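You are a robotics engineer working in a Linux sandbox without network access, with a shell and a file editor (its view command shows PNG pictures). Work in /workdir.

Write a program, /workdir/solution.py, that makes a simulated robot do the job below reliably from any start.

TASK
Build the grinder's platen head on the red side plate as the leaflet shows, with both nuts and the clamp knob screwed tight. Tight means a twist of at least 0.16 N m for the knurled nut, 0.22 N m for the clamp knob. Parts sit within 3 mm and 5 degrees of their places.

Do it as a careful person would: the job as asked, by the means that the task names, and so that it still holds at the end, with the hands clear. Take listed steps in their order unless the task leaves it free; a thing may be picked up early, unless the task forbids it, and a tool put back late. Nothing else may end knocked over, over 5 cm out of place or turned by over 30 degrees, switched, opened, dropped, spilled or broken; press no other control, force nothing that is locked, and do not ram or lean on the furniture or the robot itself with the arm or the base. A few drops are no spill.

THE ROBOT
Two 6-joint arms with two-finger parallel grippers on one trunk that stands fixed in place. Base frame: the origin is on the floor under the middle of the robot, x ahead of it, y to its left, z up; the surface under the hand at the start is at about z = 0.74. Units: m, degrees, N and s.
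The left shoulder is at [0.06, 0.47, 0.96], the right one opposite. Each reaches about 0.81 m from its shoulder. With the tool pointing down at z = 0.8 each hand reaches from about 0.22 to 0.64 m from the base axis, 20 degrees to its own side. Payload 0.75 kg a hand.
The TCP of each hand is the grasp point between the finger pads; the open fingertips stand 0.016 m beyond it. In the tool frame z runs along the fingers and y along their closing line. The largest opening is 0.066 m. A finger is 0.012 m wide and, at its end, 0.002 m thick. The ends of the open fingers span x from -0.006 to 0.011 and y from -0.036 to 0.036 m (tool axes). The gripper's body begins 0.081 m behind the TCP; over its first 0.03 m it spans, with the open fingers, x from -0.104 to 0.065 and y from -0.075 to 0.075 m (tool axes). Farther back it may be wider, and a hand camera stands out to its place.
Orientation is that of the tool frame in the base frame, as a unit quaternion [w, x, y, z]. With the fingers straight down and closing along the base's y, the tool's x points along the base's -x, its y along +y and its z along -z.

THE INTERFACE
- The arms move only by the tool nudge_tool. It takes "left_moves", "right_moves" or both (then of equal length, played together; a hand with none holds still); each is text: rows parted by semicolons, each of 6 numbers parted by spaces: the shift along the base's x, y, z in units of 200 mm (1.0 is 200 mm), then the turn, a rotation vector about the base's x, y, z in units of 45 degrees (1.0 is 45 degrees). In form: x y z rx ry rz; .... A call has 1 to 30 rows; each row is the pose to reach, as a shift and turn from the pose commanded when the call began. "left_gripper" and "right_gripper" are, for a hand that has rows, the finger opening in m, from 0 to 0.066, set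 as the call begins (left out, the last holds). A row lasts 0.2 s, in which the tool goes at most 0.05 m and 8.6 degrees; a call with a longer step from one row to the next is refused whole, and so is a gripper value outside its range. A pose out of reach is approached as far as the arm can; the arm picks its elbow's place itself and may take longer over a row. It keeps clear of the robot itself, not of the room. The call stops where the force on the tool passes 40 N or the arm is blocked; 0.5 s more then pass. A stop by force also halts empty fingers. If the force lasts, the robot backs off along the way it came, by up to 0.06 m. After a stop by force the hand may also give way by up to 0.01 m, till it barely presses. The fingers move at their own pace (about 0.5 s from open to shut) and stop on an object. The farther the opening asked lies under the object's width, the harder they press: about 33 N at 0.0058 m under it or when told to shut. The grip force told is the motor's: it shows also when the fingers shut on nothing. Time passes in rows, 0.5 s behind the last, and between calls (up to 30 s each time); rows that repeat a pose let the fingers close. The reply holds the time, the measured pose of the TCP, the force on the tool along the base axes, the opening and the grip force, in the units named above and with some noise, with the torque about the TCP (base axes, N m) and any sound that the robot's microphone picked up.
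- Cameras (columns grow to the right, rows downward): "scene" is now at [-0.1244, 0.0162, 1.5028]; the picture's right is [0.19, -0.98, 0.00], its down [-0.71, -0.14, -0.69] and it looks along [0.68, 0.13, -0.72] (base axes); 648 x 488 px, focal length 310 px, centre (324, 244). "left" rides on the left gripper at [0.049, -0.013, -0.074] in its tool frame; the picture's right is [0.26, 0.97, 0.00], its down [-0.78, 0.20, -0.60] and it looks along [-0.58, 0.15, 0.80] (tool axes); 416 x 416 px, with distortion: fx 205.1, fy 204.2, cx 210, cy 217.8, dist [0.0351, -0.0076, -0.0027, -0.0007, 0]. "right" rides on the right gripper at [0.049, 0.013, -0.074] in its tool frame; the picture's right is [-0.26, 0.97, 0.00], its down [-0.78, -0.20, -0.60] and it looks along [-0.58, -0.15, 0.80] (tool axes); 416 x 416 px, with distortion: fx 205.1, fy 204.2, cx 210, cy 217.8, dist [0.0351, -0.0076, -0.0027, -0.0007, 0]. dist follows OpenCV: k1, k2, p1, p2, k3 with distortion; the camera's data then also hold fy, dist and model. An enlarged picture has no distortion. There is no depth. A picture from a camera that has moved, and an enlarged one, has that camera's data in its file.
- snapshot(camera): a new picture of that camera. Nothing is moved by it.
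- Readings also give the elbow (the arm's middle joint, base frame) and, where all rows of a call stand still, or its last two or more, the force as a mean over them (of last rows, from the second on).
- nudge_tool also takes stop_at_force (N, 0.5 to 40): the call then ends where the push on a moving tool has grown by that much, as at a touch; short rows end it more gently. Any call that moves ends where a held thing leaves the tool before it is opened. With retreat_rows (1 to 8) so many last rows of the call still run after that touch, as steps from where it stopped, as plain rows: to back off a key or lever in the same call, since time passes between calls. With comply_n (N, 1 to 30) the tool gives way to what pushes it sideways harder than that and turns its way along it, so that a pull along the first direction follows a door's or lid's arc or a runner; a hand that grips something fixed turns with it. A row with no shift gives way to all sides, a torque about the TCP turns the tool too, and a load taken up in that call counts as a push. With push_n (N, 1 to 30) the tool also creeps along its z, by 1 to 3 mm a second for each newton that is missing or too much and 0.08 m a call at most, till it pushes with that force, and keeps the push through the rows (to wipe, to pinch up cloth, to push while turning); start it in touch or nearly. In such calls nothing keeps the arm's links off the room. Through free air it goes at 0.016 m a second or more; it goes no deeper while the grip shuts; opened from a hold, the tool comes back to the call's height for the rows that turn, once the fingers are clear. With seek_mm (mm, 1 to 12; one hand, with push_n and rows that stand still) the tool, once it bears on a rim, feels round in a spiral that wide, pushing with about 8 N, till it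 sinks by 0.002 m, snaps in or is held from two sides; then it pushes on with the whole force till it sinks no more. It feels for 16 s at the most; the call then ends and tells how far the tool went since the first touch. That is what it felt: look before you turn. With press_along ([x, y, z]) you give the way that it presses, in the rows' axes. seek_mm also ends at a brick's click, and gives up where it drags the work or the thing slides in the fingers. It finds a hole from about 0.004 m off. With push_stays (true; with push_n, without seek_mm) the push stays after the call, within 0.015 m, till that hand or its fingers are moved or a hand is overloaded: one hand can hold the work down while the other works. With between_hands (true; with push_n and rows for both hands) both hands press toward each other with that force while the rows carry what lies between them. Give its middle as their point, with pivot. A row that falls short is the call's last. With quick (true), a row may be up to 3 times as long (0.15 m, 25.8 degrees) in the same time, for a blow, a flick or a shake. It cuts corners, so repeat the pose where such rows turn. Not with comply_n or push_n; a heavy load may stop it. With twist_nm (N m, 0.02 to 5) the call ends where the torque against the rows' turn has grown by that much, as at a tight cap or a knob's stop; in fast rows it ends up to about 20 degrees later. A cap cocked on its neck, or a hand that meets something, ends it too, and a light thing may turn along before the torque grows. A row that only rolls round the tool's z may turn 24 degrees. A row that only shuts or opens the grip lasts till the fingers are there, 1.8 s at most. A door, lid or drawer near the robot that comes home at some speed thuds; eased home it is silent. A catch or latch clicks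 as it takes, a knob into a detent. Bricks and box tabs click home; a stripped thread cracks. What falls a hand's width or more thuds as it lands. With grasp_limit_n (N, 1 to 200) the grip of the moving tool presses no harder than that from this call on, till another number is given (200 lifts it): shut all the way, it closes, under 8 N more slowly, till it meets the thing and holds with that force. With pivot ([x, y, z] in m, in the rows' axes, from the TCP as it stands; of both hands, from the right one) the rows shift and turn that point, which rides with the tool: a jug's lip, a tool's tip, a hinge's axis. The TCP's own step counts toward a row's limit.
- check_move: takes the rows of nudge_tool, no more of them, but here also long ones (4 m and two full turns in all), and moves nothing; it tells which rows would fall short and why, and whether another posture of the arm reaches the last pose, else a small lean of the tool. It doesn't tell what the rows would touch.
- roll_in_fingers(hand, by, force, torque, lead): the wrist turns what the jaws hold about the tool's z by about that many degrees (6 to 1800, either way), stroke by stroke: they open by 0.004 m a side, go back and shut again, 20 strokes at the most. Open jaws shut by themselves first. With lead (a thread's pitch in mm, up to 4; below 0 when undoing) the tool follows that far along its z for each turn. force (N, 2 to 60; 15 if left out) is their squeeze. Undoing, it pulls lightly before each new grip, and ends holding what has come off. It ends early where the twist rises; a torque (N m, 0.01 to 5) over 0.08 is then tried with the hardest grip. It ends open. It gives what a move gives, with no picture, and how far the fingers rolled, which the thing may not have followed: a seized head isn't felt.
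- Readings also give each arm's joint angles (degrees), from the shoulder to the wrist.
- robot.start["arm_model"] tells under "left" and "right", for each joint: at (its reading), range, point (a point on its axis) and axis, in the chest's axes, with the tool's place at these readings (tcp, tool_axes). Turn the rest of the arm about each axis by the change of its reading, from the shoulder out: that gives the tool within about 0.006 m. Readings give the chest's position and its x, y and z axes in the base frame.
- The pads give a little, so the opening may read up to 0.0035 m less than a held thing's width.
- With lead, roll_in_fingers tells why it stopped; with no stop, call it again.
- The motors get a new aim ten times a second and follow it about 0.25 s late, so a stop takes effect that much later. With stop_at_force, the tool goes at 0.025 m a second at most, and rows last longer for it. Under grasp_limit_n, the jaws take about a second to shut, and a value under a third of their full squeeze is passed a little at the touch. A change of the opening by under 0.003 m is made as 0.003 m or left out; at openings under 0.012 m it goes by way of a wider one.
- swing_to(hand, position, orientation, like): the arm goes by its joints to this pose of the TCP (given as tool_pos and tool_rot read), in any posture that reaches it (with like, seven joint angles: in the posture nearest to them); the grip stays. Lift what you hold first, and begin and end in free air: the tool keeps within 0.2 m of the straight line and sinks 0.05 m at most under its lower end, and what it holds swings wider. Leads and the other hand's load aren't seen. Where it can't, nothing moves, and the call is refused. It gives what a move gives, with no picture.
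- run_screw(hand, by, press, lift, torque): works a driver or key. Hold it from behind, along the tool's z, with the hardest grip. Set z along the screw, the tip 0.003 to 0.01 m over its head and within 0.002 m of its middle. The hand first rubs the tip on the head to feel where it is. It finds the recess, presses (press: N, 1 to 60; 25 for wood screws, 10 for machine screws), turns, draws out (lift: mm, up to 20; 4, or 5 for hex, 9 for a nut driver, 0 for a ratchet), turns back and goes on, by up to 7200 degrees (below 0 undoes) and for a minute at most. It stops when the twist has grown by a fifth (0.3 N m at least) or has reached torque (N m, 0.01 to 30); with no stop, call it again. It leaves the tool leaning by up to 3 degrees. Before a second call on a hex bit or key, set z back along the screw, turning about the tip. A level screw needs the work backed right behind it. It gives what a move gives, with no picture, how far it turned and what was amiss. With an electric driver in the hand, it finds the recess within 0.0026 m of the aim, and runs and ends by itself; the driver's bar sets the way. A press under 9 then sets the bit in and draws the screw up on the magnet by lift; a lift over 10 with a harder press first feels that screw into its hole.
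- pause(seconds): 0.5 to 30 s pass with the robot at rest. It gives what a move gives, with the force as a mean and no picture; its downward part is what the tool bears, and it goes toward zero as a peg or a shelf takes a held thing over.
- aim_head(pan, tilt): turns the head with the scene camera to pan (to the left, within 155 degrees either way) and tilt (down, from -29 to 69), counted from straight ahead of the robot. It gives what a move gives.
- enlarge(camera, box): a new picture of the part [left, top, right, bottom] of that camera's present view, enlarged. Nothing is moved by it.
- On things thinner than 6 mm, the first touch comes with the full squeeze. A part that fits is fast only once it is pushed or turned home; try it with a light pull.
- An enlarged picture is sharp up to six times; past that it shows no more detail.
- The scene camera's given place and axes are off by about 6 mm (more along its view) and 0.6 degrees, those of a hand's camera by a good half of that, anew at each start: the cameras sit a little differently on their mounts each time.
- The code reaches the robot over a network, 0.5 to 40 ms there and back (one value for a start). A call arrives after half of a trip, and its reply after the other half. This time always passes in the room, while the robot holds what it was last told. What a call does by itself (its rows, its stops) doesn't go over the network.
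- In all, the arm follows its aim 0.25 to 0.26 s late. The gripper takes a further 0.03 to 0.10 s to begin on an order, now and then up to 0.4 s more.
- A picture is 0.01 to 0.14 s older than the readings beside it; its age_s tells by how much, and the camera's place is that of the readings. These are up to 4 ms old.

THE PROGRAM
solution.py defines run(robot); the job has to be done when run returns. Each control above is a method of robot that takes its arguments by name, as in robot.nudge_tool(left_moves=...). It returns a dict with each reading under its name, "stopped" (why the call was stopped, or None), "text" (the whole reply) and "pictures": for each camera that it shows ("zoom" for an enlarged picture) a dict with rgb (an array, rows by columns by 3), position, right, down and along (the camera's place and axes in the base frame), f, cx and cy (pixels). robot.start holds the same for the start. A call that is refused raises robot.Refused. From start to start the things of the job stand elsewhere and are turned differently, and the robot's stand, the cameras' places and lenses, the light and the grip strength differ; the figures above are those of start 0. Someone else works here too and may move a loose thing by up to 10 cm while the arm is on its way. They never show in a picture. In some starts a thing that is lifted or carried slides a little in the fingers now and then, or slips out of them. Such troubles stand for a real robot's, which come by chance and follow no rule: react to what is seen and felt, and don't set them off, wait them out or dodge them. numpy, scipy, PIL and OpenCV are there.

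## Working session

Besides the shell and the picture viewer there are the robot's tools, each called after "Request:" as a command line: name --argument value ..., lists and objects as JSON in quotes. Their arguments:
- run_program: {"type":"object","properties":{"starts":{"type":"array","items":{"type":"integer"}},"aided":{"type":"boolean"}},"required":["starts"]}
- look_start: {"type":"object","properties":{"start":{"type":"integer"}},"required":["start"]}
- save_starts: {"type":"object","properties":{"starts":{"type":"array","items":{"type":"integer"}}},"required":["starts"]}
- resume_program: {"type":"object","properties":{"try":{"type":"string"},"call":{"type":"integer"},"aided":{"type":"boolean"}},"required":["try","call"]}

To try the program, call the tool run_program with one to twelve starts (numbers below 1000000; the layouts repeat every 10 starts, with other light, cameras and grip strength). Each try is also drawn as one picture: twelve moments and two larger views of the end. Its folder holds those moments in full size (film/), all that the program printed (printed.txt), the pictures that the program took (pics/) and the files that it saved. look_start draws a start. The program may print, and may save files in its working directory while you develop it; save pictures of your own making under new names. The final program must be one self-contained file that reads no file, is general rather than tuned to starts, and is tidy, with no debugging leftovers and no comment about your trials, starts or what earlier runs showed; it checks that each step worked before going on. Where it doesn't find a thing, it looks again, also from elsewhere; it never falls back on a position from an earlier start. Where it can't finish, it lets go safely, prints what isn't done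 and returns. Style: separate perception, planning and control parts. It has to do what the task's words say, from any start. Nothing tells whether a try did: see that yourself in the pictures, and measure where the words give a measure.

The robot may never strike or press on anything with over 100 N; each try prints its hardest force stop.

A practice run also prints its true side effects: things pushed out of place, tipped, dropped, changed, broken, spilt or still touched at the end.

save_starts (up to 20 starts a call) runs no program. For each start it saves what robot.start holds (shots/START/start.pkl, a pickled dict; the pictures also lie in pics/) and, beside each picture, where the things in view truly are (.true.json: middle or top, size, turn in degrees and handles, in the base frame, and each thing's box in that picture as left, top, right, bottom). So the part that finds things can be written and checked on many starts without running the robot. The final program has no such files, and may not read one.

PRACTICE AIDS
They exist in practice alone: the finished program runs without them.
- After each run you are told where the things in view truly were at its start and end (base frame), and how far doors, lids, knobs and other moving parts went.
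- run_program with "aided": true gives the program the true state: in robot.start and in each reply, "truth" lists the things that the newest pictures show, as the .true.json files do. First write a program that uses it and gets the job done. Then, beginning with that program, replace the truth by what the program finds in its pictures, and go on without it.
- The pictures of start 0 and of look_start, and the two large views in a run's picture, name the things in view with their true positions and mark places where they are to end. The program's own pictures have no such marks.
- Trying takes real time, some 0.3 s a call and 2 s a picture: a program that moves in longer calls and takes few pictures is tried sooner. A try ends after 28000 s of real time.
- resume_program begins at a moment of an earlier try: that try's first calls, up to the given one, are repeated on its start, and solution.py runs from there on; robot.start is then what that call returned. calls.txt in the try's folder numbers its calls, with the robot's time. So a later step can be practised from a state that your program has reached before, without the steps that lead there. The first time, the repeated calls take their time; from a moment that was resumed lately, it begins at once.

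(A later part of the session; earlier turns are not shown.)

```bash
cd /workdir; cat src/70_cell.py
```

```text
# ======================================================================================
# Getting about and looking
# ======================================================================================

class Cell:
    """The robot at its bench."""

    def __init__(self, robot):
        self.robot = robot
        self.arms = {side: Arm(robot, side) for side in AXLES}
        self.scene = Camera(robot, "scene")
        self.scene_eye = None
        self.bench = None

    @staticmethod
    def parking(arm):
        return hand_pose((0.26, 0.55 * np.sign(arm.kinematics.shoulder[1]), 1.01), 0, 0)

    def park(self, but=None):
        for arm in self.arms.values():
            if arm is not but and apart(arm.tips[:3, 3], self.parking(arm)[:3, 3]) > 0.04:
                self.travel(arm, self.parking(arm))

    def travel(self, arm, goal, opening=None):
        points = hand_points(max(arm.opening, opening or 0))
        if arm.load:
            points = np.vstack([points, apply(arm.held, arm.load.kind.skin)])
        arm.local = np.eye(4)
        if not arm.sure:
            arm.swing(within_reach(arm.calibration, raised(arm.tips, 20 * MM)))
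        arm.follow(route(arm.calibration, self.bench.obstacles(arm.load), points, arm.tips, goal, arm.burden > 0),
                   opening=opening)

    def lift_clear(self, arm):
        """Lifts a hand above everything; out of a cramped posture, by the shoulder and a swing."""
        top = raised(arm.tips, max(0.92 - arm.tips[2, 3], 5 * MM))
        try:
            arm.follow([within_reach(arm.calibration, pose) for pose in between(arm.tips, top, 12 * MM, DEG)])
        except OutOfReach:
            arm.send([arm.aim - (0, 20 * DEG, 0, 0, 0, 0)] * 3)
            arm.swing(self.parking(arm))

    def prepare(self):
        for arm in self.arms.values():
            arm.swing(self.parking(arm))
        self.find_plate()
        self.survey()
        for arm in self.arms.values():
            self.calibrate(arm)

    def find_plate(self):
        for pan, tilt in ((0, 46), (25, 42), (-25, 42), (0, 58)):
            self.robot.aim_head(pan=pan, tilt=tilt)
            wide = self.scene.photo(None)
            for place in spot_plate(wide):
                view = self.scene.photo(wide.eye, place + block((-90, 90), (-150, 150), (0, 90)))
                fit = fit_plate(view, place)
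                show(view, [(PLATE, fit.pose)], "plate %.2f" % fit.quality)  #DBG
                if fit.quality > 0.7:
                    origin = view.on_level(view.pixels(fit.pose[:3, 3]), PLATE_TOP)
                    self.bench = Bench(frame(origin) @ turn(2, heading(fit.pose)))
                    self.scene_eye = self.bench.plate @ inverse(fit.pose) @ view.eye
                    say("plate", origin * 1000, heading(fit.pose) / DEG, fit.quality)  #DBG
                    return
        raise Trouble("the red plate was not found")

    def scene_view(self, middle, half):
        view = self.scene.photo(self.scene_eye, np.r_[middle, TABLE] + grid(*zip(-np.array(half), half), (0, 0.05)))
        view.eye, view.screens = self.scene_eye, self.bench.screens()
        return view

    def scene_tiles(self):
        """Overlapping views of the whole bench, each with the place in its middle."""
        self.park()
        return [(self.scene_view(middle, (0.15, 0.18)), middle) for middle in grid((0.41, 0.64), span(0.44, 0.22))]

    def survey(self):
        """Finds the parts, their boards and the bare table with the scene camera."""
        bench = self.bench
        found = find_parts([view for view, _ in self.scene_tiles()])
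        say("found", [(s.kind.name, round(float(s.score), 2), (s.pose[:2, 3] * 1000).round().astype(int).tolist()) for s in found])  #DBG
        bench.things = [Thing(sighting.kind, sighting.pose) for sighting in found]
        bench.add_boards()
        for kind, count in STOCK.items():
            behind_plate = bench.plate @ frame((0.14, 0, TABLE - PLATE_TOP))
            bench.things += [Thing(kind, behind_plate, "lost") for _ in range(count - len(bench.having("loose", kind)))]
        places = grid(np.arange(0.28, 0.46, 0.01), span(0.36, 0.01), (TABLE,))
        bench.free_spots = np.c_[places[:, :2], bare_table(self.scene_view((0.37, 0), (0.19, 0.46)), places)]

    def calibrate_fingertips(self, arm):
        arm.grip(0.045)
        view = arm.photo(apply(arm.tips, block((-15, 15), (-35, 35), (-15, 5))))
        view.eye, view.screens = inverse(arm.calibration.tips_in_camera), []
        fit = fit_fingertips(view, arm.opening)
        show(view, [(fingertip_shape(arm.opening), fit.pose)], "tips %.2f" % fit.quality)  #DBG
        say("tips", arm.side, fit.pose[:3, 3] * 1000, fit.quality)  #DBG
        if fit.quality > 0.75:
            arm.calibration.mount = frame(-fit.pose[:3, 3]) @ arm.calibration.mount
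        arm.grip(WIDEST)
        return fit.quality > 0.75

    def calibrate(self, arm):
        """Looks at the plate from several postures to learn the arm's errors."""
        self.park(but=arm)
        target = apply(self.bench.plate, 0.7 * AXLES[arm.side])
        azimuth = bearing_to(arm.calibration, target)
        fingertips, fixes = False, 0
        for aside, tilt, back, height in ((0, 5, 0.13, 0.18), (50, 0, 0.12, 0.15), (-50, 0, 0.12, 0.15),
                                          (0, 25, 0.11, 0.135), (0, -8, 0.2, 0.135), (0, 0, 0.22, 0.07),
                                          (30, 15, 0.15, 0.18), (-30, 15, 0.15, 0.14)):
            toward = azimuth + 0.4 * aside * DEG
            place = target - back * np.array([np.cos(toward), np.sin(toward), 0]) + height * UP
            pose = hand_pose(place, azimuth + aside * DEG, tilt * DEG)
            self.travel(arm, within_reach(arm.calibration, pose))
            fingertips = fingertips or self.calibrate_fingertips(arm)
            fixes += self.fix(arm, (45, 20, 15, 12, 8)[min(fixes, 4)] * MM)
            if fixes >= 6 and fingertips:
                return
        if fixes < 4 or not fingertips:
            raise Trouble("the %s hand's camera could not be calibrated" % arm.side)

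    def fix(self, arm, slack=4 * MM, close=None):
        """Corrects the arm's idea of where it is from a look at the plate."""
        plate = self.bench.plate
        if arm.load:
            arm.load.pose = arm.tips @ arm.held
        screens = [planes for thing in self.bench.having("loose") for planes in thing.solids]
        views = [arm.photo(None, screens)] + ([arm.photo(close, screens)] if close is not None else [])
        fixture = self.bench.fixture()
        for reach in (slack, 2.5 * slack):
            fit = fit_fixture(views, fixture, plate, reach)
            if fit.quality > 0.6 and fit.count > 60:
                break
        else:
            show(views[0], [(fixture, fit.pose)], "nofix %.2f" % fit.quality)  #DBG
            say("no fix", fit.quality, fit.count)  #DBG
            return False
        show(views[0], [(fixture, fit.pose)], "fix %.2f" % fit.quality)  #DBG
        before = arm.tips  #DBG
        seen = inverse(views[0].eye) @ fit.pose
        arm.calibration.learn(arm.joints, seen, plate, fit.information)
        arm.local = plate @ inverse(seen) @ inverse(arm.calibration.camera(arm.joints))
        say(" fix", fit.quality, fit.count, difference(arm.tips, before)[:3] * 1000, difference(arm.tips, before)[3:] / DEG)  #DBG
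        return True

    def look_at(self, arm, thing, slack, spread, drop=0.0):
        """The sighting, in a close view from a hand, of a part near its supposed pose or up to drop below it."""
        margin = slack + 4 * MM
        region = thing.skin[:, None] + grid((-margin, margin), (-margin, margin), (-margin - drop, margin))
        view = arm.photo(region.reshape(-1, 3), self.bench.screens(thing))
        heights = np.r_[MM * np.array([0, 1.5, -1.5, 3, -3]), -np.arange(5 * MM, drop, 2.5 * MM)]
        seen = fit_close(view, thing.kind, [raised(thing.pose, height) for height in heights], slack, spread)
        show(view, [(thing.kind.shape, seen.pose)], "part %.2f" % seen.score)  #DBG
        say(" look", thing.kind.name, float(seen.score), "tint", float(tint(view, thing.kind, seen.pose)), difference(seen.pose, thing.pose)[:3] * 1000, difference(seen.pose, thing.pose)[3:] / DEG)  #DBG
        return seen


class Search:
    """Finds a lost part: on its pin, else with the scene camera, else with the hands' cameras."""

    def __init__(self, cell, seat):
        self.cell, self.bench, self.seat = cell, cell.bench, seat
        self.eyes = []      # where the close looks so far were taken from
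        self.refuted = []   # sightings that close looks did not bear out

    def go_and_see(self, target, distance, earlier):
        """Points a hand at the target and returns its arm, or None if no hand gets a sight of it."""
        obstacles = self.bench.obstacles()
        _, pose, arm = min(((*vantage(arm.calibration, obstacles, target, distance, earlier), arm)
                            for arm in self.cell.arms.values()), key=first)
        if pose is None:
            return None
        self.cell.park(but=arm)
        self.cell.travel(arm, pose, WIDEST)
        earlier.append(arm.eye[:3, 3])
        return arm

    def view_of(self, target, distance, half, earlier):
        arm = self.go_and_see(target, distance, earlier)
        return arm and arm.photo(target + grid((-half, half), (-half, half), (0,)), self.bench.screens())

    def on_pin(self, thing):
        kind, seat = thing.kind, self.seat
        thing.pose = raised(seat.pose, seat.entry)
        for _ in range(2):
            arm = self.go_and_see(apply(seat.pose, kind.middle), seat.entry + 40 * MM, self.eyes)
            if arm:
                self.cell.fix(arm)
                hull = apply(seat.pose, kind.skin)
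                view = arm.photo(np.vstack([hull - 8 * MM, hull + 8 * MM + seat.entry * UP]), self.bench.screens())
                seen = fit_on_pin(view, kind, seat.pose, seat.entry)
                show(view, [(kind.shape, seen.pose)], "part pin %.2f" % seen.score)  #DBG
                say(" on pin", float(seen.score), difference(seen.pose, seat.pose)[:3] * 1000, lean(seen.pose) / DEG)  #DBG
                above = proud(kind, seen.pose, seat)
                if seen.score > 0.6 and above is not None:
                    done = above < SEATED and not seat.thread
                    thing.pose, thing.state = (seat.pose, "fitted") if done else (seen.pose, "loose")
                    return True
                if seen.score < 0.3:
                    break
        return False

    def confirm(self, thing, hint):
        """Takes a close look at where the part seems to be, and another from elsewhere."""
        kind, thing.pose = thing.kind, hint.pose
        size = np.linalg.norm(kind.skin - kind.middle, axis=1).max()
        view = self.view_of(thing.middle, 55 * MM + size / 2, size + 22 * MM, self.eyes)
        if view is None:
            return False
        sightings = sight_strays(view, kind, self.bench, thing.middle, 30 * MM, 2)[:6]
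        sightings = sorted(sightings + [refit_stray(view, kind, hint.pose, 12 * MM)], key=by_score, reverse=True)
        show_strays(view, sightings, "close")  #DBG
        if sightings[0].score < 0.4:
            return False
        thing.pose = sightings[0].pose
        view = self.view_of(thing.middle, 55 * MM + size / 2, size + 16 * MM, self.eyes) or view
        sightings += sight_strays(view, kind, self.bench, thing.middle, 12 * MM, 1)[:4]
        best = agreed(sightings, (sightings[0].view, view))
        show_strays(view, [best], "second")  #DBG
        thing.pose = best.pose
        true_pose(None, thing)  #DBG
        if best.score > 0.55 and not self.bench.knows(kind, best.pose):
            thing.state = "loose"
        return thing.state == "loose"

    def hints(self, kind, last):
        """Sightings of what may be the part, from ever wider looks."""
        tiles = self.cell.scene_tiles()
        sightings = [sighting for view, middle in tiles
                     for sighting in sight_strays(view, kind, self.bench, middle, 0.2, 2)]
        if kind is PLATEN:
            sightings += [sighting for view, _ in tiles for sighting in sight_parts(view, kind, 2)]
        places = grid(np.arange(0.31, 0.72, 0.135), span(0.54, 0.18), (PEG_SEAT,))
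        places = [np.r_[last[:2], PEG_SEAT], *sorted(places, key=lambda place: apart(place, last))]
        for place in [None] + places:
            if place is not None:
                view = self.view_of(place, 0.14, 0.11, [])
                sightings = sight_strays(view, kind, self.bench, place, 0.14, 3) if view else []
                show_strays(view, sightings, "wide")  #DBG
            yield from distinct(sightings, last, self.refuted)[:3 if place is None else 2]

    def find(self, thing):
        guess = thing.pose
        near_pin = apart(thing.place, self.seat.pose[:3, 3]) < 40 * MM
        if near_pin and self.on_pin(thing):
            return
        thing.pose = guess
        for hint in islice(self.hints(thing.kind, guess[:3, 3]), 10):
            say(" hint", float(hint.score), hint.pose[:3, 3] * 1000, lean(hint.pose) / DEG)  #DBG
            if self.confirm(thing, hint):
                return
            self.refuted.append(hint)
            thing.pose = guess
        if not self.on_pin(thing):
            thing.pose = guess
            raise Missing("the %s is not found" % thing.kind.name)
```

```bash
cd /workdir; cat src/80_job.py; cat src/90_dbg.py
```

```text
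# ======================================================================================
# Handling a part
# ======================================================================================

# Where the part is aimed beside its pin's axis, try by try.
OFFSETS = MM * np.array([[0, 0, 0], [0, 0, 0], [-1.2, 0, 0], [0.6, 1, 0], [0.6, -1, 0]])
MOST_DRIFT = MM * np.array([2, 2, 3])


class Handling:
    """One hand takes one part to one seat."""

    def __init__(self, cell, thing, carry, seat):
        self.cell, self.thing, self.carry, self.seat = cell, thing, carry, seat
        self.arm, self.kind = cell.arms[carry.side], thing.kind
        self.origin = None      # the hand's pose for taking the part
        self.taken_at = None    # the joint angles as it took it
        self.aloft = False      # whether the part would fall if the hand let go
        self.offset = OFFSETS[0]
        self.height = 0.0       # how high above its goal the part is aimed
        self.drift = np.zeros(3)    # how far the hand ends beside its aim on the way down
        self.torques = []       # the twists read while screwing

    def run(self):
        self.cell.park(but=self.arm)
        height = self.thing.place[2] - self.seat.pose[2, 3]
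        if self.seat.thread and proud(self.kind, self.thing.pose, self.seat) is not None:
            self.screw(self.take_up(np.clip(height, 0, self.seat.thread.travel)))
        else:
            self.pick()
            height = self.enter() if self.seat.entry else self.hover()
            if self.seat.thread:
                self.screw(height)
            else:
                self.lower(-1.5 * MM, 10 * MM)
                self.release()
        self.withdraw()

    def hand_at(self, height):
        """The hand's pose that holds the part so high above its goal."""
        return frame(self.offset) @ raised(self.carry.goal, height) @ inverse(self.arm.held)

    def check_grip(self):
        if not -5 * MM < self.arm.opening - grip_width(self.kind) < 3 * MM:
            raise Trouble("the %s is not held properly" % self.kind.name)

    def look_in_hand(self):
        """Measures how the part lies in the fingers."""
        arm, thing = self.arm, self.thing
        thing.pose = arm.tips @ arm.held
        self.check_grip()
        seen = self.cell.look_at(arm, thing, 3 * MM, freedom(2 * MM, 2 * MM, 1.5 * DEG, 2 * DEG))
        if seen.quality < 0.78:
            slid = self.cell.look_at(arm, thing, 6 * MM, freedom(4 * MM, 4 * MM, 3 * DEG, 3 * DEG),
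                                     drop=thing.skin[:, 2].max() - arm.tips[2, 3])
            seen = slid if slid.quality > seen.quality + 0.05 else seen
        if seen.quality < 0.5:
            raise Trouble("the %s is not seen in the fingers" % self.kind.name)
        thing.pose, arm.held = seen.pose, inverse(arm.tips) @ seen.pose
        true_pose(arm, thing)  #DBG

    def look_at_seat(self, height):
        """How far the part's rim stands above its seat, which is expected to be by height."""
        self.thing.pose = raised(self.carry.goal, height)
        for doubt in (self.kind.mass > 0, True):
            if doubt:
                self.cell.fix(self.arm)
            seen = self.cell.look_at(self.arm, self.thing, 3 * MM, freedom(2 * MM, 4 * MM, 2 * DEG, 0))
            true_pose(None, self.thing)  #DBG
            above = proud(self.kind, seen.pose, self.seat) if seen.score > 0.55 else None
            if above is not None and abs(above - height) < 2 * MM:
                break
        if above is None:
            raise Trouble("the %s is not seen at its seat" % self.kind.name)
        return above

    def pick(self):
        arm, thing, carry, kind = self.arm, self.thing, self.carry, self.kind
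        thing.pose = carry.source
        self.origin = thing.pose @ carry.approach
        rise = thing.skin[:, 2].max() - self.origin[2, 3]
        self.cell.travel(arm, raised(self.origin, rise + 2 * HOVER), carry.opening)
        spread = freedom(5 * MM, 3 * MM, 3 * DEG if lean(thing.pose) > 0.5 * DEG else 0, 6 * DEG)
        for slack, least, height in ((12 * MM, 0.55, 8 * MM), (3 * MM, 0.45, 4 * MM)):
            seen = self.cell.look_at(arm, thing, slack, spread)
            if seen.score < least:
                raise Trouble("the %s is not where it was" % kind.name)
            thing.pose, self.origin = seen.pose, seen.pose @ carry.approach
            arm.settle(raised(self.origin, rise + height), 1.2 * MM, 3 * MM)
        arm.line(self.origin)
        there = arm.settle(self.origin, 1.3 * MM, max(1.0 * MM, kind.height / 20))
        say(" at grasp", difference(arm.tips, self.origin)[:3] * 1000)  #DBG
        if not there:
            raise Trouble("the fingers did not get round the %s" % kind.name)
        arm.grip(0.0)
        say(" gripped", arm.opening * 1000, arm.reply[arm.side + "_gripper_force"], difference(arm.tips, self.origin)[:3] * 1000)  #DBG
        arm.load, arm.held = thing, inverse(arm.tips) @ self.origin @ inverse(carry.grasp)
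        self.check_grip()
        arm.burden, self.aloft, self.taken_at = kind.mass, True, arm.joints
        arm.line(raised(arm.tips, 25 * MM), 5 * MM, free=False)
        self.look_in_hand()
        if arm.burden and thing.leaning and not thing.fallen:
            self.level_off()

    def level_off(self):
        """Draws a heavy part that was tipped to be reached nearer, so that it is carried level."""
        arm, thing = self.arm, self.thing
        level = frame(thing.place + 15 * MM * UP) @ turn(2, heading(thing.pose))
        pose = within_reach(arm.calibration, level @ inverse(arm.held), HEAVY_RESERVE)
        if clearances(apply(pose @ arm.held, self.kind.skin), self.cell.bench.obstacles(thing)).min() > 10 * MM:
            self.cell.travel(arm, pose)

    def carry_over(self, height):
        """Takes the part to a height over its goal, and on after one jolt that leaves it in the fingers."""
        try:
            self.cell.travel(self.arm, self.hand_at(height))
        except Stopped:
            self.arm.grip(0.0)
            self.look_in_hand()
            self.cell.travel(self.arm, self.hand_at(height))

    def release(self):
        arm = self.arm
        if arm.burden:
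            arm.burden = 0.0
            arm.line(arm.tips, free=False)
        self.thing.pose = arm.tips @ arm.held
        arm.grip(self.carry.opening)
        arm.load, self.aloft = None, False

    def aim_at(self, height):
        """The pose to aim at so that the part ends so high above its goal, given the hand's drift."""
        self.height = height
        return frame(-self.drift) @ self.hand_at(height)

    def step(self, poses):
        """Goes on through the poses; returns by how much the part then misses its aim."""
        self.arm.follow(poses, free=False, onward=True)
        miss = difference(self.arm.tips, self.hand_at(self.height))[:3]
        say("  wiggle" if len(poses) == 10 else "  lower", self.height * 1000, miss * 1000, "drift", self.drift * 1000, self.arm.opening * 1000)  #DBG
        return miss

    def sink(self, height):
        return self.step(between(self.aim_at(self.height), self.aim_at(height), 3.2 * MM, DEG))

    def wiggle(self, radius):
        circle, middle = lathe([(radius / MM, 0)], sides=8), self.aim_at(self.height)
        return self.step([frame(shift) @ middle for shift in (*circle, circle[0])] + [middle])

    def lower(self, end, stride):
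        """Lowers the part to a height over its goal, wiggling it where it binds; returns where it got to."""
        for height in np.linspace(self.height, end, int(np.ceil((self.height - end) / stride)) + 1)[1:]:
            miss = self.sink(height)
            for radius in (1.5 * MM, 3 * MM):
                if self.seat.entry and miss[2] > 3 * MM + max(-height, 0):
                    miss = self.wiggle(radius)
            if miss[2] > 6 * MM or np.linalg.norm(miss[:2]) > 4 * MM:
                break
        return (self.arm.tips @ self.arm.held)[2, 3] - self.carry.goal[2, 3]

    def line_up(self, level):
        """Comes down through free air to just above a level, and anew until the part ends in line."""
        for attempt in range(8):
            self.arm.line(self.aim_at(level + HOVER))
            miss = self.sink(level + 1.5 * MM)
            if np.linalg.norm(miss[:2]) < (0.55 + 0.08 * attempt) * MM and abs(miss[2]) < 2.5 * MM:
                break
            self.drift = np.clip(self.drift + 0.3 * miss, -MOST_DRIFT, MOST_DRIFT)
        say(" at entry", miss * 1000)  #DBG
        true_pose(self.arm, self.thing)  #DBG

    def hover(self):
        """Brings the part over a spot on the table; returns its height then."""
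        self.carry_over(HOVER)
        self.look_in_hand()
        self.arm.settle(self.aim_at(6 * MM), 3 * MM, 3 * MM)
        return self.height

    def start_on(self):
        """Tries once to start the part onto its pin; returns its height then, or infinity if it is not on."""
        seat, level = self.seat, gate(self.kind, self.seat)
        self.arm.settle(self.aim_at(seat.entry + HOVER), 1.5 * MM, 3 * MM)
        if self.lower(level + HOVER, 13 * MM) > level + HOVER + 6 * MM:
            return np.inf
        self.line_up(level)
        if seat.thread:
            self.sink(seat.thread.travel - 3.5 * MM)
            return self.catch(seat.thread.travel)
        height, held = self.lower(level - 6.5 * MM, 4.1 * MM), self.arm.held
        if height > level - 3.7 * MM:
            return np.inf
        self.look_in_hand()
        if lean(self.thing.pose) > 8 * DEG:
            return np.inf
        self.arm.held = held
        return height

    def enter(self):
        """Brings the part over its pin and starts it onto that; returns its height then."""
        arm, seat = self.arm, self.seat
        self.carry_over(seat.entry + HOVER)
        doubtful = self.kind is NUT and not self.thing.top_known
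        for self.offset in OFFSETS[:2] if doubtful else OFFSETS:
            self.cell.fix(arm, close=apply(seat.pose, block((-35, 35), (-35, 35), (-10, seat.entry / MM))))
            self.look_in_hand()
            try:
                height = self.start_on()
            except Stopped:
                self.check_grip()
                height = np.inf
            if np.isfinite(height):
                self.aloft = False
                return height
            say(" RETRY")  #DBG
            rise = seat.pose[2, 3] + seat.entry + HOVER - (arm.tips @ arm.held)[2, 3]
            arm.line(raised(arm.tips, rise), 5 * MM)
        raise (UpsideDown if doubtful else Trouble)("the %s does not go on" % self.kind.name)

    def withdraw(self):
        """Lifts the open hand off a part that it has put down, and checks the part's seat."""
        arm, thing = self.arm, self.thing
        thing.pose = self.carry.goal
        top = max(thing.skin[:, 2].max(), thing.place[2] + self.seat.entry)
        arm.line(raised(arm.tips, top + HOVER - arm.tips[2, 3]), 10 * MM)
        if self.seat.entry:
            if self.look_at_seat(0.0) > SEATED:
                raise Trouble("the %s is not seated" % self.kind.name)
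            thing.state = "fitted"

    def put_back(self):
        arm = self.arm
        arm.local, origin = np.eye(4), arm.calibration.tips(self.taken_at)
        if apart(arm.tips[:3, 3], origin[:3, 3]) > 10 * MM:
            self.cell.travel(arm, within_reach(arm.calibration, raised(origin, 25 * MM)))
        arm.settle(within_reach(arm.calibration, raised(origin, 14 * MM)))
        arm.line(raised(origin, 1 * MM), 4 * MM, free=False)

    def break_off(self, trouble):
        """Takes a held part back to where it came from, lets go and lifts the hand."""
        arm, thing, bench = self.arm, self.thing, self.cell.bench
        if arm.load:
            arm.grip(0.0)
            if arm.opening < 2 * MM:
                arm.burden = 0.0
            elif self.aloft and self.taken_at is not None:
                if isinstance(trouble, OutOfReach):
                    self.cell.lift_clear(arm)
                with suppress(OutOfReach):
                    self.put_back()
            self.release()
        if isinstance(trouble, UpsideDown) and self.taken_at is not None:
            thing.pose = frame((*thing.place[:2], self.carry.source[2, 3])) @ self.kind.ends[1]
            thing.top_known = True
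        elif thing.state == "loose":
            level = PLATE_TOP if bench.over_plate(thing.middle) else PEG_SEAT
            thing.pose = frame((*thing.place[:2], level)) @ turn(2, heading(thing.pose))
            thing.state, thing.top_known = "lost", False
            bench.misses += [self.origin] * (self.origin is not None)
        self.cell.lift_clear(arm)

    # ---- screwing -----------------------------------------------------------------------

    def regrip(self, height):
        arm = self.arm
        arm.settle(raised(self.carry.goal, height) @ self.carry.grasp, 1.5 * MM, 2.5 * MM)
        arm.grip(0.0)
        arm.load, arm.held = self.thing, inverse(self.carry.grasp)
        self.check_grip()

    def stroke(self, pose, angle, piece, limit):
        """Turns the held part clockwise from a pose, piece by piece, until the twist passes the limit.

        Returns the angle that was turned and the greatest twist beyond that of free running.
        """
        arm, pieces, twisting = self.arm, int(np.ceil(angle / piece)), 0.0
        for angles in np.linspace(0, angle, pieces * int(piece / (6 * DEG)) + 1)[1:].reshape(pieces, -1):
            arm.follow([pose @ turn(2, -turned) @ inverse(arm.held) for turned in angles], free=False)
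            self.torques.append(arm.reply[arm.side + "_ft_torque"][2])
            twisting = max(twisting, self.torques[-1] - min(np.median(self.torques), 0.12))
            if twisting > limit:
                break
        return angles[-1], twisting

    def wind_back(self, height, angle):
        """Lets go and turns the hand back by the angle of the last stroke."""
        self.release()
        self.thing.pose = raised(self.carry.goal, height)
        self.arm.follow([self.thing.pose @ turn(2, back) @ self.carry.grasp
                         for back in np.linspace(-angle, 0, int(angle / (7 * DEG)) + 2)])

    def catch(self, height):
        """Gives the part a stroke and a light pull. Lets go only if the thread holds it down.

        Returns the part's height on its thread, or infinity if it came up.
        """
        arm, thread = self.arm, self.seat.thread
        pose = frame(self.offset) @ raised(self.carry.goal, height - 4 * MM)
        angle, _ = self.stroke(pose, self.carry.stroke, 37 * DEG, thread.torque)
        pressed = arm.tips
        arm.line(raised(pressed, 10 * MM), 3 * MM, free=False)
        say("  pull", angle / DEG, difference(arm.tips, pressed)[:3] * 1000, np.round(self.torques[-3:], 2).tolist())  #DBG
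        if arm.tips[2, 3] - pressed[2, 3] > 5.5 * MM:
            self.aloft = True
            return np.inf
        arm.line(pressed, 3 * MM, free=False)
        height = max(height - thread.pitch * angle / (2 * np.pi), 0.0)
        self.wind_back(height, angle)
        return height

    def take_up(self, height):
        """Goes on with a part that is on its pin already; returns its height on the thread."""
        grasp = raised(self.carry.goal, height) @ self.carry.grasp
        self.cell.travel(self.arm, raised(grasp, self.kind.height - HOLDS[self.kind] + 2 * HOVER), self.carry.opening)
        self.cell.fix(self.arm)
        self.regrip(height)
        height = self.catch(height)
        return height if np.isfinite(height) else self.enter()

    def screw(self, height):
        """Runs the part down its thread from a height, stroke by stroke, until it is tight."""
        thread = self.seat.thread
        turned, free, stiff, firm = 0.0, 0.0, 0, 0
        for count in range(90):
            self.regrip(height)
            pose = raised(self.carry.goal, height - 1.5 * MM)
            if stiff:
                angle, twisting = self.stroke(pose, 26 * DEG, 13 * DEG, 1.6 * thread.torque)
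            else:
                piece = (37 if height > 1.2 * thread.pitch else 19) * DEG
                angle, twisting = self.stroke(pose, self.carry.stroke, piece, 0.6 * thread.torque)
            free = 0.0 if twisting > 0.6 * thread.torque else free + angle
            stiff, firm = (stiff + (not free), firm + (twisting > thread.torque)) if free < 70 * DEG else (0, 0)
            turned += angle
            height = max(height - thread.pitch * angle / (2 * np.pi), 0.0)
            say("  stroke", count, height * 1000, angle / DEG, np.round(self.torques[-3:], 2).tolist(), stiff, firm, self.arm.opening * 1000, [(t['centre'], t['yaw'], t['tilt']) for t in TRUTH.get('now', []) if NAMES.get(t['name']) is self.kind and apart(t['centre'], self.seat.pose[:3, 3]) < 0.03])  #DBG
            self.wind_back(height, angle)
            if firm >= 5 or stiff >= 12:
                if not firm:
                    print("The %s is at its stop, but its twist reads low." % self.kind.name)
                return
            if count % 5 == 4:
                above = self.look_at_seat(height)
                height = max(above, 0.0) if abs(above - height) > 2.5 * MM else height
            if turned * thread.pitch / (2 * np.pi) > 1.6 * thread.travel:
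                break
        raise Trouble("the %s did not come tight" % self.kind.name)


# ======================================================================================
# The job
# ======================================================================================

MOST_TROUBLES = 8       # in one step


def stand_up(cell, platen, search):
    """Tips a platen that lies on its face back onto its foot, where there is room for that."""
    obstacles = cell.bench.obstacles(platen)
    _, poses, arm = min(((*righting_push(arm.calibration, obstacles, platen.pose), arm)
                         for arm in cell.arms.values()), key=first)
    say("PUSH", arm.side, poses and (poses[1][:3, 3] * 1000, poses[-1][:3, 3] * 1000, 180 - lean(poses[0]) / DEG))  #DBG
    if poses:
        cell.park(but=arm)
        cell.travel(arm, poses[0], 0.0)
        platen.state = "lost"
        arm.line(poses[1])
        arm.follow(poses[2:], free=False)
        cell.lift_clear(arm)
        search.find(platen)


def carry_on(cell, kind, seat, search):
    """The handling that next brings a part of this kind nearer to the seat; None once one is on it."""
    bench = cell.bench
    for thing in bench.having("lost", kind):
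        search.find(thing)
        if thing.state == "fitted":
            return None
    for thing in bench.having("loose", kind):
        if kind is PLATEN and thing.fallen:
            stand_up(cell, thing, search)
    things = bench.having("loose", kind)
    things = ([thing for thing in things if proud(kind, thing.pose, seat) is not None]
              or [thing for thing in things if thing.leaning or bench.over_plate(thing.middle)] or things)
    calibrations = {side: arm.calibration for side, arm in cell.arms.items()}
    cost, thing, carry, goal = choose_carry(calibrations, bench, things, seat)
    if cost > HOPELESS:
        thing.state = "lost"
        raise Missing("no hand gets at the %s" % kind.name)
    say("CARRY", kind.name, carry.side, "cost", float(carry.cost), "tilt", 180 - lean(carry.grasp) / DEG, 180 - lean(carry.source @ carry.approach) / DEG, "from", carry.source[:3, 3] * 1000, lean(carry.source) / DEG, "to", carry.goal[:3, 3] * 1000, lean(carry.goal) / DEG, heading(carry.goal) / DEG, "stroke", carry.stroke / DEG)  #DBG
    return Handling(cell, thing, carry, goal)


def bring(cell, kind, seat):
    """Gets a part of this kind onto its seat, and tries anew after each trouble."""
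    search, handling, troubles = Search(cell, seat), None, []
    for _ in range(4 * MOST_TROUBLES):
        try:
            if handling:
                handling.break_off(troubles[-1])
                handling = None
            if len(troubles) >= MOST_TROUBLES or sum(isinstance(each, Missing) for each in troubles) >= 2:
                break
            handling = carry_on(cell, kind, seat, search)
            if handling:
                handling.run()
            if not handling or handling.thing.state == "fitted":
                return
            handling = None
        except (Trouble, cell.robot.Refused) as trouble:
            troubles.append(trouble)
            say("TROUBLE", trouble)  #DBG
            checkpoint(cell, 'trouble')  #DBG
    raise Trouble(troubles[-1] if troubles else "the %s does not get there" % kind.name)


def assemble(cell):
    """Takes the leaflet's steps in their order; returns those that are not done."""
    steps = assembly_steps(cell.bench.plate)
    for done, (kind, _, seat) in enumerate(steps):
        if done < len(cell.bench.having("fitted")): continue  #DBG
        checkpoint(cell, kind.name.replace(' ', ''))  #DBG
        try:
            bring(cell, kind, seat)
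        except Trouble as trouble:
            print("Stopped: %s." % trouble)
            return steps[done:]
    checkpoint(cell, 'end')  #DBG
    return []


def run(robot):
    robot = Spy(robot)  #DBG
    cell = Cell(robot)
    try:
        cell.prepare()
    except (Trouble, robot.Refused) as trouble:
        print("Not done: nothing is assembled, as %s." % trouble)
        return
    left = assemble(cell)
    for kind, where, _ in left:
        print("Not done: the %s %s." % (kind.name, where))
    if not left:
        print("The platen head is built.")
    with suppress(Trouble, robot.Refused):
        cell.park()
LOG = []
T0 = time.time()
def note(what, **kw):
    if 'reply' in kw: kw['reply'] = {k: v for k, v in kw['reply'].items() if k not in ('pictures', 'arm_model')}
    LOG.append(dict(kw, what=what, call=CALLS[0]))
CALLS = [0]
TRUTH = {}
def say(*a):
    with np.printoptions(suppress=True, precision=1, linewidth=200, floatmode='fixed'):
        s = ' '.join([str(CALLS[0])] + [('%.2f' % x if isinstance(x, float) else str(x)) for x in a])
    open('log.txt', 'a').write(s + '\n')
def show(v, items, txt=''):
    im = v.rgb[..., ::-1].copy()
    for shape, pose in items:
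        e = visible_edges(v, shape, pose)
        if len(e.points) == 0: continue
        px = v.pixels(apply(pose, e.points)); o, w = edge_offsets(v, px, e, 2)
        for u, g in zip(px, (abs(o) < 1.2) & (w > .2)):
            cv2.circle(im, tuple(int(a) for a in np.round(u * 8)), 5, (0, 255, 0) if g else (255, 0, 255), -1, cv2.LINE_AA, 3)
    note('view', tag=txt, eye=v.eye, focal=v.focal, centre=v.centre, screens=v.screens if 'part' in txt else None, poses=[p for _, p in items])
    cv2.putText(im, '%d %s' % (CALLS[0], txt), (2, 14), 0, 0.5, (0, 255, 255), 1)
    cv2.imwrite('v%04d_%s.jpg' % (CALLS[0], txt.split(' ')[0]), im, [1, 88])
def show_strays(v, S, tag):
    if v is None: return say(' ', tag, 'no view')
    show(v, [(s.kind.shape, s.pose) for s in S[:1]], '%s %.2f' % (tag, S[0].score if S else 0))
    say(' ', tag, [(round(float(s.score), 2), (apply(s.pose, s.kind.middle) * 1000).round().astype(int).tolist(), int(lean(s.pose) / DEG)) for s in S[:3]])
BUDGET = [2600]
class Overrun(BaseException): pass
class Spy:
    def __init__(s, r): s._r = r; s.start = r.start; s.Refused = r.Refused
    def __getattr__(s, n):
        f = getattr(s._r, n)
        def g(**kw):
            if CALLS[0] > BUDGET[0]: save(); raise Overrun()
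            r = f(**kw); CALLS[0] += 1
            if 'truth' in r: TRUTH['now'] = r['truth']; note('truth', truth=r['truth'])
            if r.get('stopped'): say('STOPPED', r['stopped'])
            t = r.get('text', '')
            for l in t.splitlines():
                if any(k in l.lower() for k in ('sound', 'hear', 'thud', 'click', 'crack', 'short', 'reach')): say('TEXT', l[:200])
            return r
        return g
def save(): pickle.dump(LOG, open('log.pkl', 'wb'))
JOB = []
NAMES = {'short spacer': SPACER, 'sealed bearing': BEARING, 'distance sleeve': SLEEVE, 'rubber tyred wheel': BLACK_WHEEL, 'blue idler wheel': BLUE_WHEEL, 'thrust washer': WASHER, 'knurled nut': NUT, 'clamp knob': KNOB, 'flat platen': PLATEN}
def true_pose(arm, thing):
    if 'now' not in TRUTH: return
    pose = arm.tips @ arm.held if arm else thing.pose
    c = apply(pose, np.array([-0.0108 * (thing.kind is PLATEN), 0, thing.kind.height / 2]))
    P = JOB[0].bench.plate[:3, 3]; c = c + [0.49 - P[0], 0.1 * (P[1] > 0.05) - P[1], 0]
    T = [t for t in TRUTH['now'] if NAMES.get(t['name']) is thing.kind]
    if T:
        t = min(T, key=lambda t: np.linalg.norm(t['centre'] - c))
        say('   truth', (t['centre'] - c) * 1000, 'tilt', t['tilt'], 'mine', lean(pose) / DEG, 'at', t['centre'])
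KINDS = {k.name: k for k in STOCK}
def pack(job):
    b = job.bench
    cam = lambda c: dict(gains=c.gains, lens={k: getattr(c.lens, k) for k in ('focal', 'centre', 'size')})
    st = dict(call=CALLS[0], bench={k: v for k, v in vars(b).items() if k != 'things'}, scene=cam(job.scene),
              job={k: v for k, v in vars(job).items() if k not in ('robot', 'arms', 'scene', 'bench')},
              things=[(t.kind.name, {k: v for k, v in vars(t).items() if k != 'kind'}) for t in b.things], arms={})
    for s, a in job.arms.items():
        c = a.calibration
        st['arms'][s] = dict(cal=dict(mount=c.mount, errors=c.errors, sightings=list(c.sightings)), load=b.things.index(a.load) if a.load else None,
                             cam=cam(a.camera), own={k: getattr(a, k) for k in ('local', 'leads', 'burden', 'held', 'aim', 'sure', 'course')})
    return st
def checkpoint(job, tag):
    JOB[:] = [job]
    pickle.dump(pack(job), open('ck%04d_%s.pkl' % (CALLS[0], tag), 'wb'))
def unpack_bench(st):
    return Bench(things=[Thing(KINDS[n], **d) for n, d in st['things']], **st['bench'])
def restore(robot, blob):
    import base64, zlib
    global white_balance
    st = pickle.loads(zlib.decompress(base64.b64decode(blob)))
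    CALLS[0] = st['call']
    pic = dict(rgb=np.zeros((8, 8, 3), np.uint8), right=[1, 0, 0], down=[0, 1, 0], along=[0, 0, 1], position=[0, 0, 0], f=1, cx=1, cy=1)
    robot.start = dict(robot.start, pictures={k: pic for k in ('left', 'right', 'scene')})
    white_balance = lambda v: 1
    job = Cell(robot)
    job.bench = unpack_bench(st); vars(job).update(st['job'])
    def cam(c, d): c.gains = d['gains']; vars(c.lens).update(d['lens'])
    cam(job.scene, st['scene'])
    for s, a in job.arms.items():
        d = st['arms'][s]
        vars(a.calibration).update(d['cal']); cam(a.camera, d['cam']); vars(a).update(d['own'])
        a.load = None if d['load'] is None else job.bench.things[d['load']]
    JOB[:] = [job]
    return job

_run = run
def run(robot):
    import traceback
    try: _run(robot)
    except Exception:
        say('CRASH', traceback.format_exc()); raise
    finally:
        say('END real %d s' % (time.time() - T0)); save()
```

```bash
cd /workdir; cat x12.py; ls runs | tail -30; grep -n "PUSH\|TROUBLE\|STOPPED\|CARRY\|truth\|LANDED\|DROP" runs/036_600/log.txt | cut -c1-190 | tail -70
```

```text
# recovery practice for the platen and the knob
RNG = [None]; ARMED = [0]; HOME = [None]; BUDGET[0] = 2000
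def report(cell, kind, tag):
    cell.scene.photo(None)
    say(tag, kind.name, [(t['centre'], t['tilt'], t['yaw']) for t in TRUTH.get('now', []) if NAMES.get(t['name']) is kind])
_sight = sight_strays
def sight_strays(view, kind, bench, around, reach, count):
    if kind is PLATEN or kind is KNOB:
        pickle.dump(dict(jpg=cv2.imencode('.jpg', view.rgb, [1, 96])[1], gains=view.image.mean((0, 1)) / view.rgb.mean((0, 1)), eye=view.eye, focal=view.focal, centre=view.centre,
                         screens=view.screens, kind=kind.name, around=around, reach=reach, count=count, truth=[t for t in TRUTH.get('now', []) if NAMES.get(t['name']) is kind],
                         bench={k: v for k, v in vars(bench).items() if k not in ('things', 'free_spots')}, things=[(t.kind.name, {k: v for k, v in vars(t).items() if k != 'kind'}) for t in bench.things]),
                    open('s%04d_%d.pkl' % (CALLS[0], int(abs(around[0] * 1e3) + abs(around[1] * 1e4 + 5e3))), 'wb'))
    return _sight(view, kind, bench, around, reach, count)
_carry_over = Handling.carry_over
def carry_over(self, height):
    rng, arm = RNG[0], self.arm
    if not ARMED[0]: return _carry_over(self, height)
    mode, ARMED[0] = ARMED[0], 0
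    points = np.vstack([hand_points(arm.opening), apply(arm.held, self.kind.skin)])
    arm.local = np.eye(4)
    way = route(arm.calibration, self.cell.bench.obstacles(arm.load), points, arm.tips, self.hand_at(height), arm.burden > 0)
    cut = int(rng.integers(9, max(len(way) - 4, 10))) if mode == 2 else int(rng.integers(3, 9))
    cut = min(cut, len(way) - 2)
    arm.follow(way[:cut], free=False)
    say('DROP', self.kind.name, 'cut', cut, 'of', len(way), 'at', (arm.tips @ arm.held)[:3, 3] * 1000)
    arm.burden = 0.0
    arm.follow(way[cut:cut + 1], free=False, opening=min(arm.opening + 0.012, WIDEST))
    self.cell.robot.pause(seconds=1.5)
    arm.grip(0.0)
    report(self.cell, self.kind, 'LANDED')
    raise Stopped('injected')
Handling.carry_over = carry_over
def screw(self, height):
    self.carry = self.carry._replace(goal=raised(self.carry.goal, height))
    self.seat = self.seat._replace(pose=raised(self.seat.pose, height))
Handling.screw = screw
_withdraw = Handling.withdraw
def withdraw(self):
    _withdraw(self)
    if self.seat is HOME[0]: self.thing.state = 'fitted'
Handling.withdraw = withdraw
def attempt(cell, kind, seat, mode):
    ARMED[0] = mode; JOB[:] = [cell]
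    try:
        bring(cell, kind, seat); say('RESULT ok' if mode else 'PLAIN ok', kind.name); return True
    except Trouble as trouble:
        say('RESULT FAILED', kind.name, trouble); print('FAILED', kind.name, trouble)
        with suppress(Trouble):
            cell.park(); report(cell, kind, 'LEFT')
        return False
def assemble(cell):
    steps = assembly_steps(cell.bench.plate)
    for kind, where, seat in steps[:-2]:
        if not attempt(cell, kind, seat, 0): return []
    platen = [t for t in cell.bench.things if t.kind is PLATEN][0]
    HOME[0] = Seat(frame((*platen.place[:2], TABLE)) @ turn(2, heading(platen.pose)), 0.0, None)
    for k, mode in enumerate((1, 2, 2)):
        checkpoint(cell, 'platen')
        if k:
            platen.state = 'loose'
            if not attempt(cell, PLATEN, HOME[0], 0): return []
            platen.state = 'loose'; cell.bench.misses = []
        if not attempt(cell, PLATEN, steps[-2][2], mode): return []
    checkpoint(cell, 'knob')
    attempt(cell, KNOB, steps[-1][2], int(RNG[0].integers(1, 3)))
    return []
_run2 = run
def run(robot):
    RNG[0] = np.random.default_rng(int(abs(robot.start['pictures']['scene']['f']) * 1000))
    try: _run2(robot)
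    except (Exception, Overrun) as e: print('HARNESS CRASH', repr(e))
033_start518
033_start519
033_start520
033_start521
033_start522
033_start524
034_start530
034_start531
034_start532
034_start533
034_start534
034_start535
034_start536
034_start537
034_start538
034_start539
034_start540
034_start541
036_start600
036_start601
036_start602
036_start603
036_start604
036_start605
036_start606
036_start607
036_start608
036_start609
036_start610
036_start611grep: runs/036_600/log.txt: No such file or directory
```

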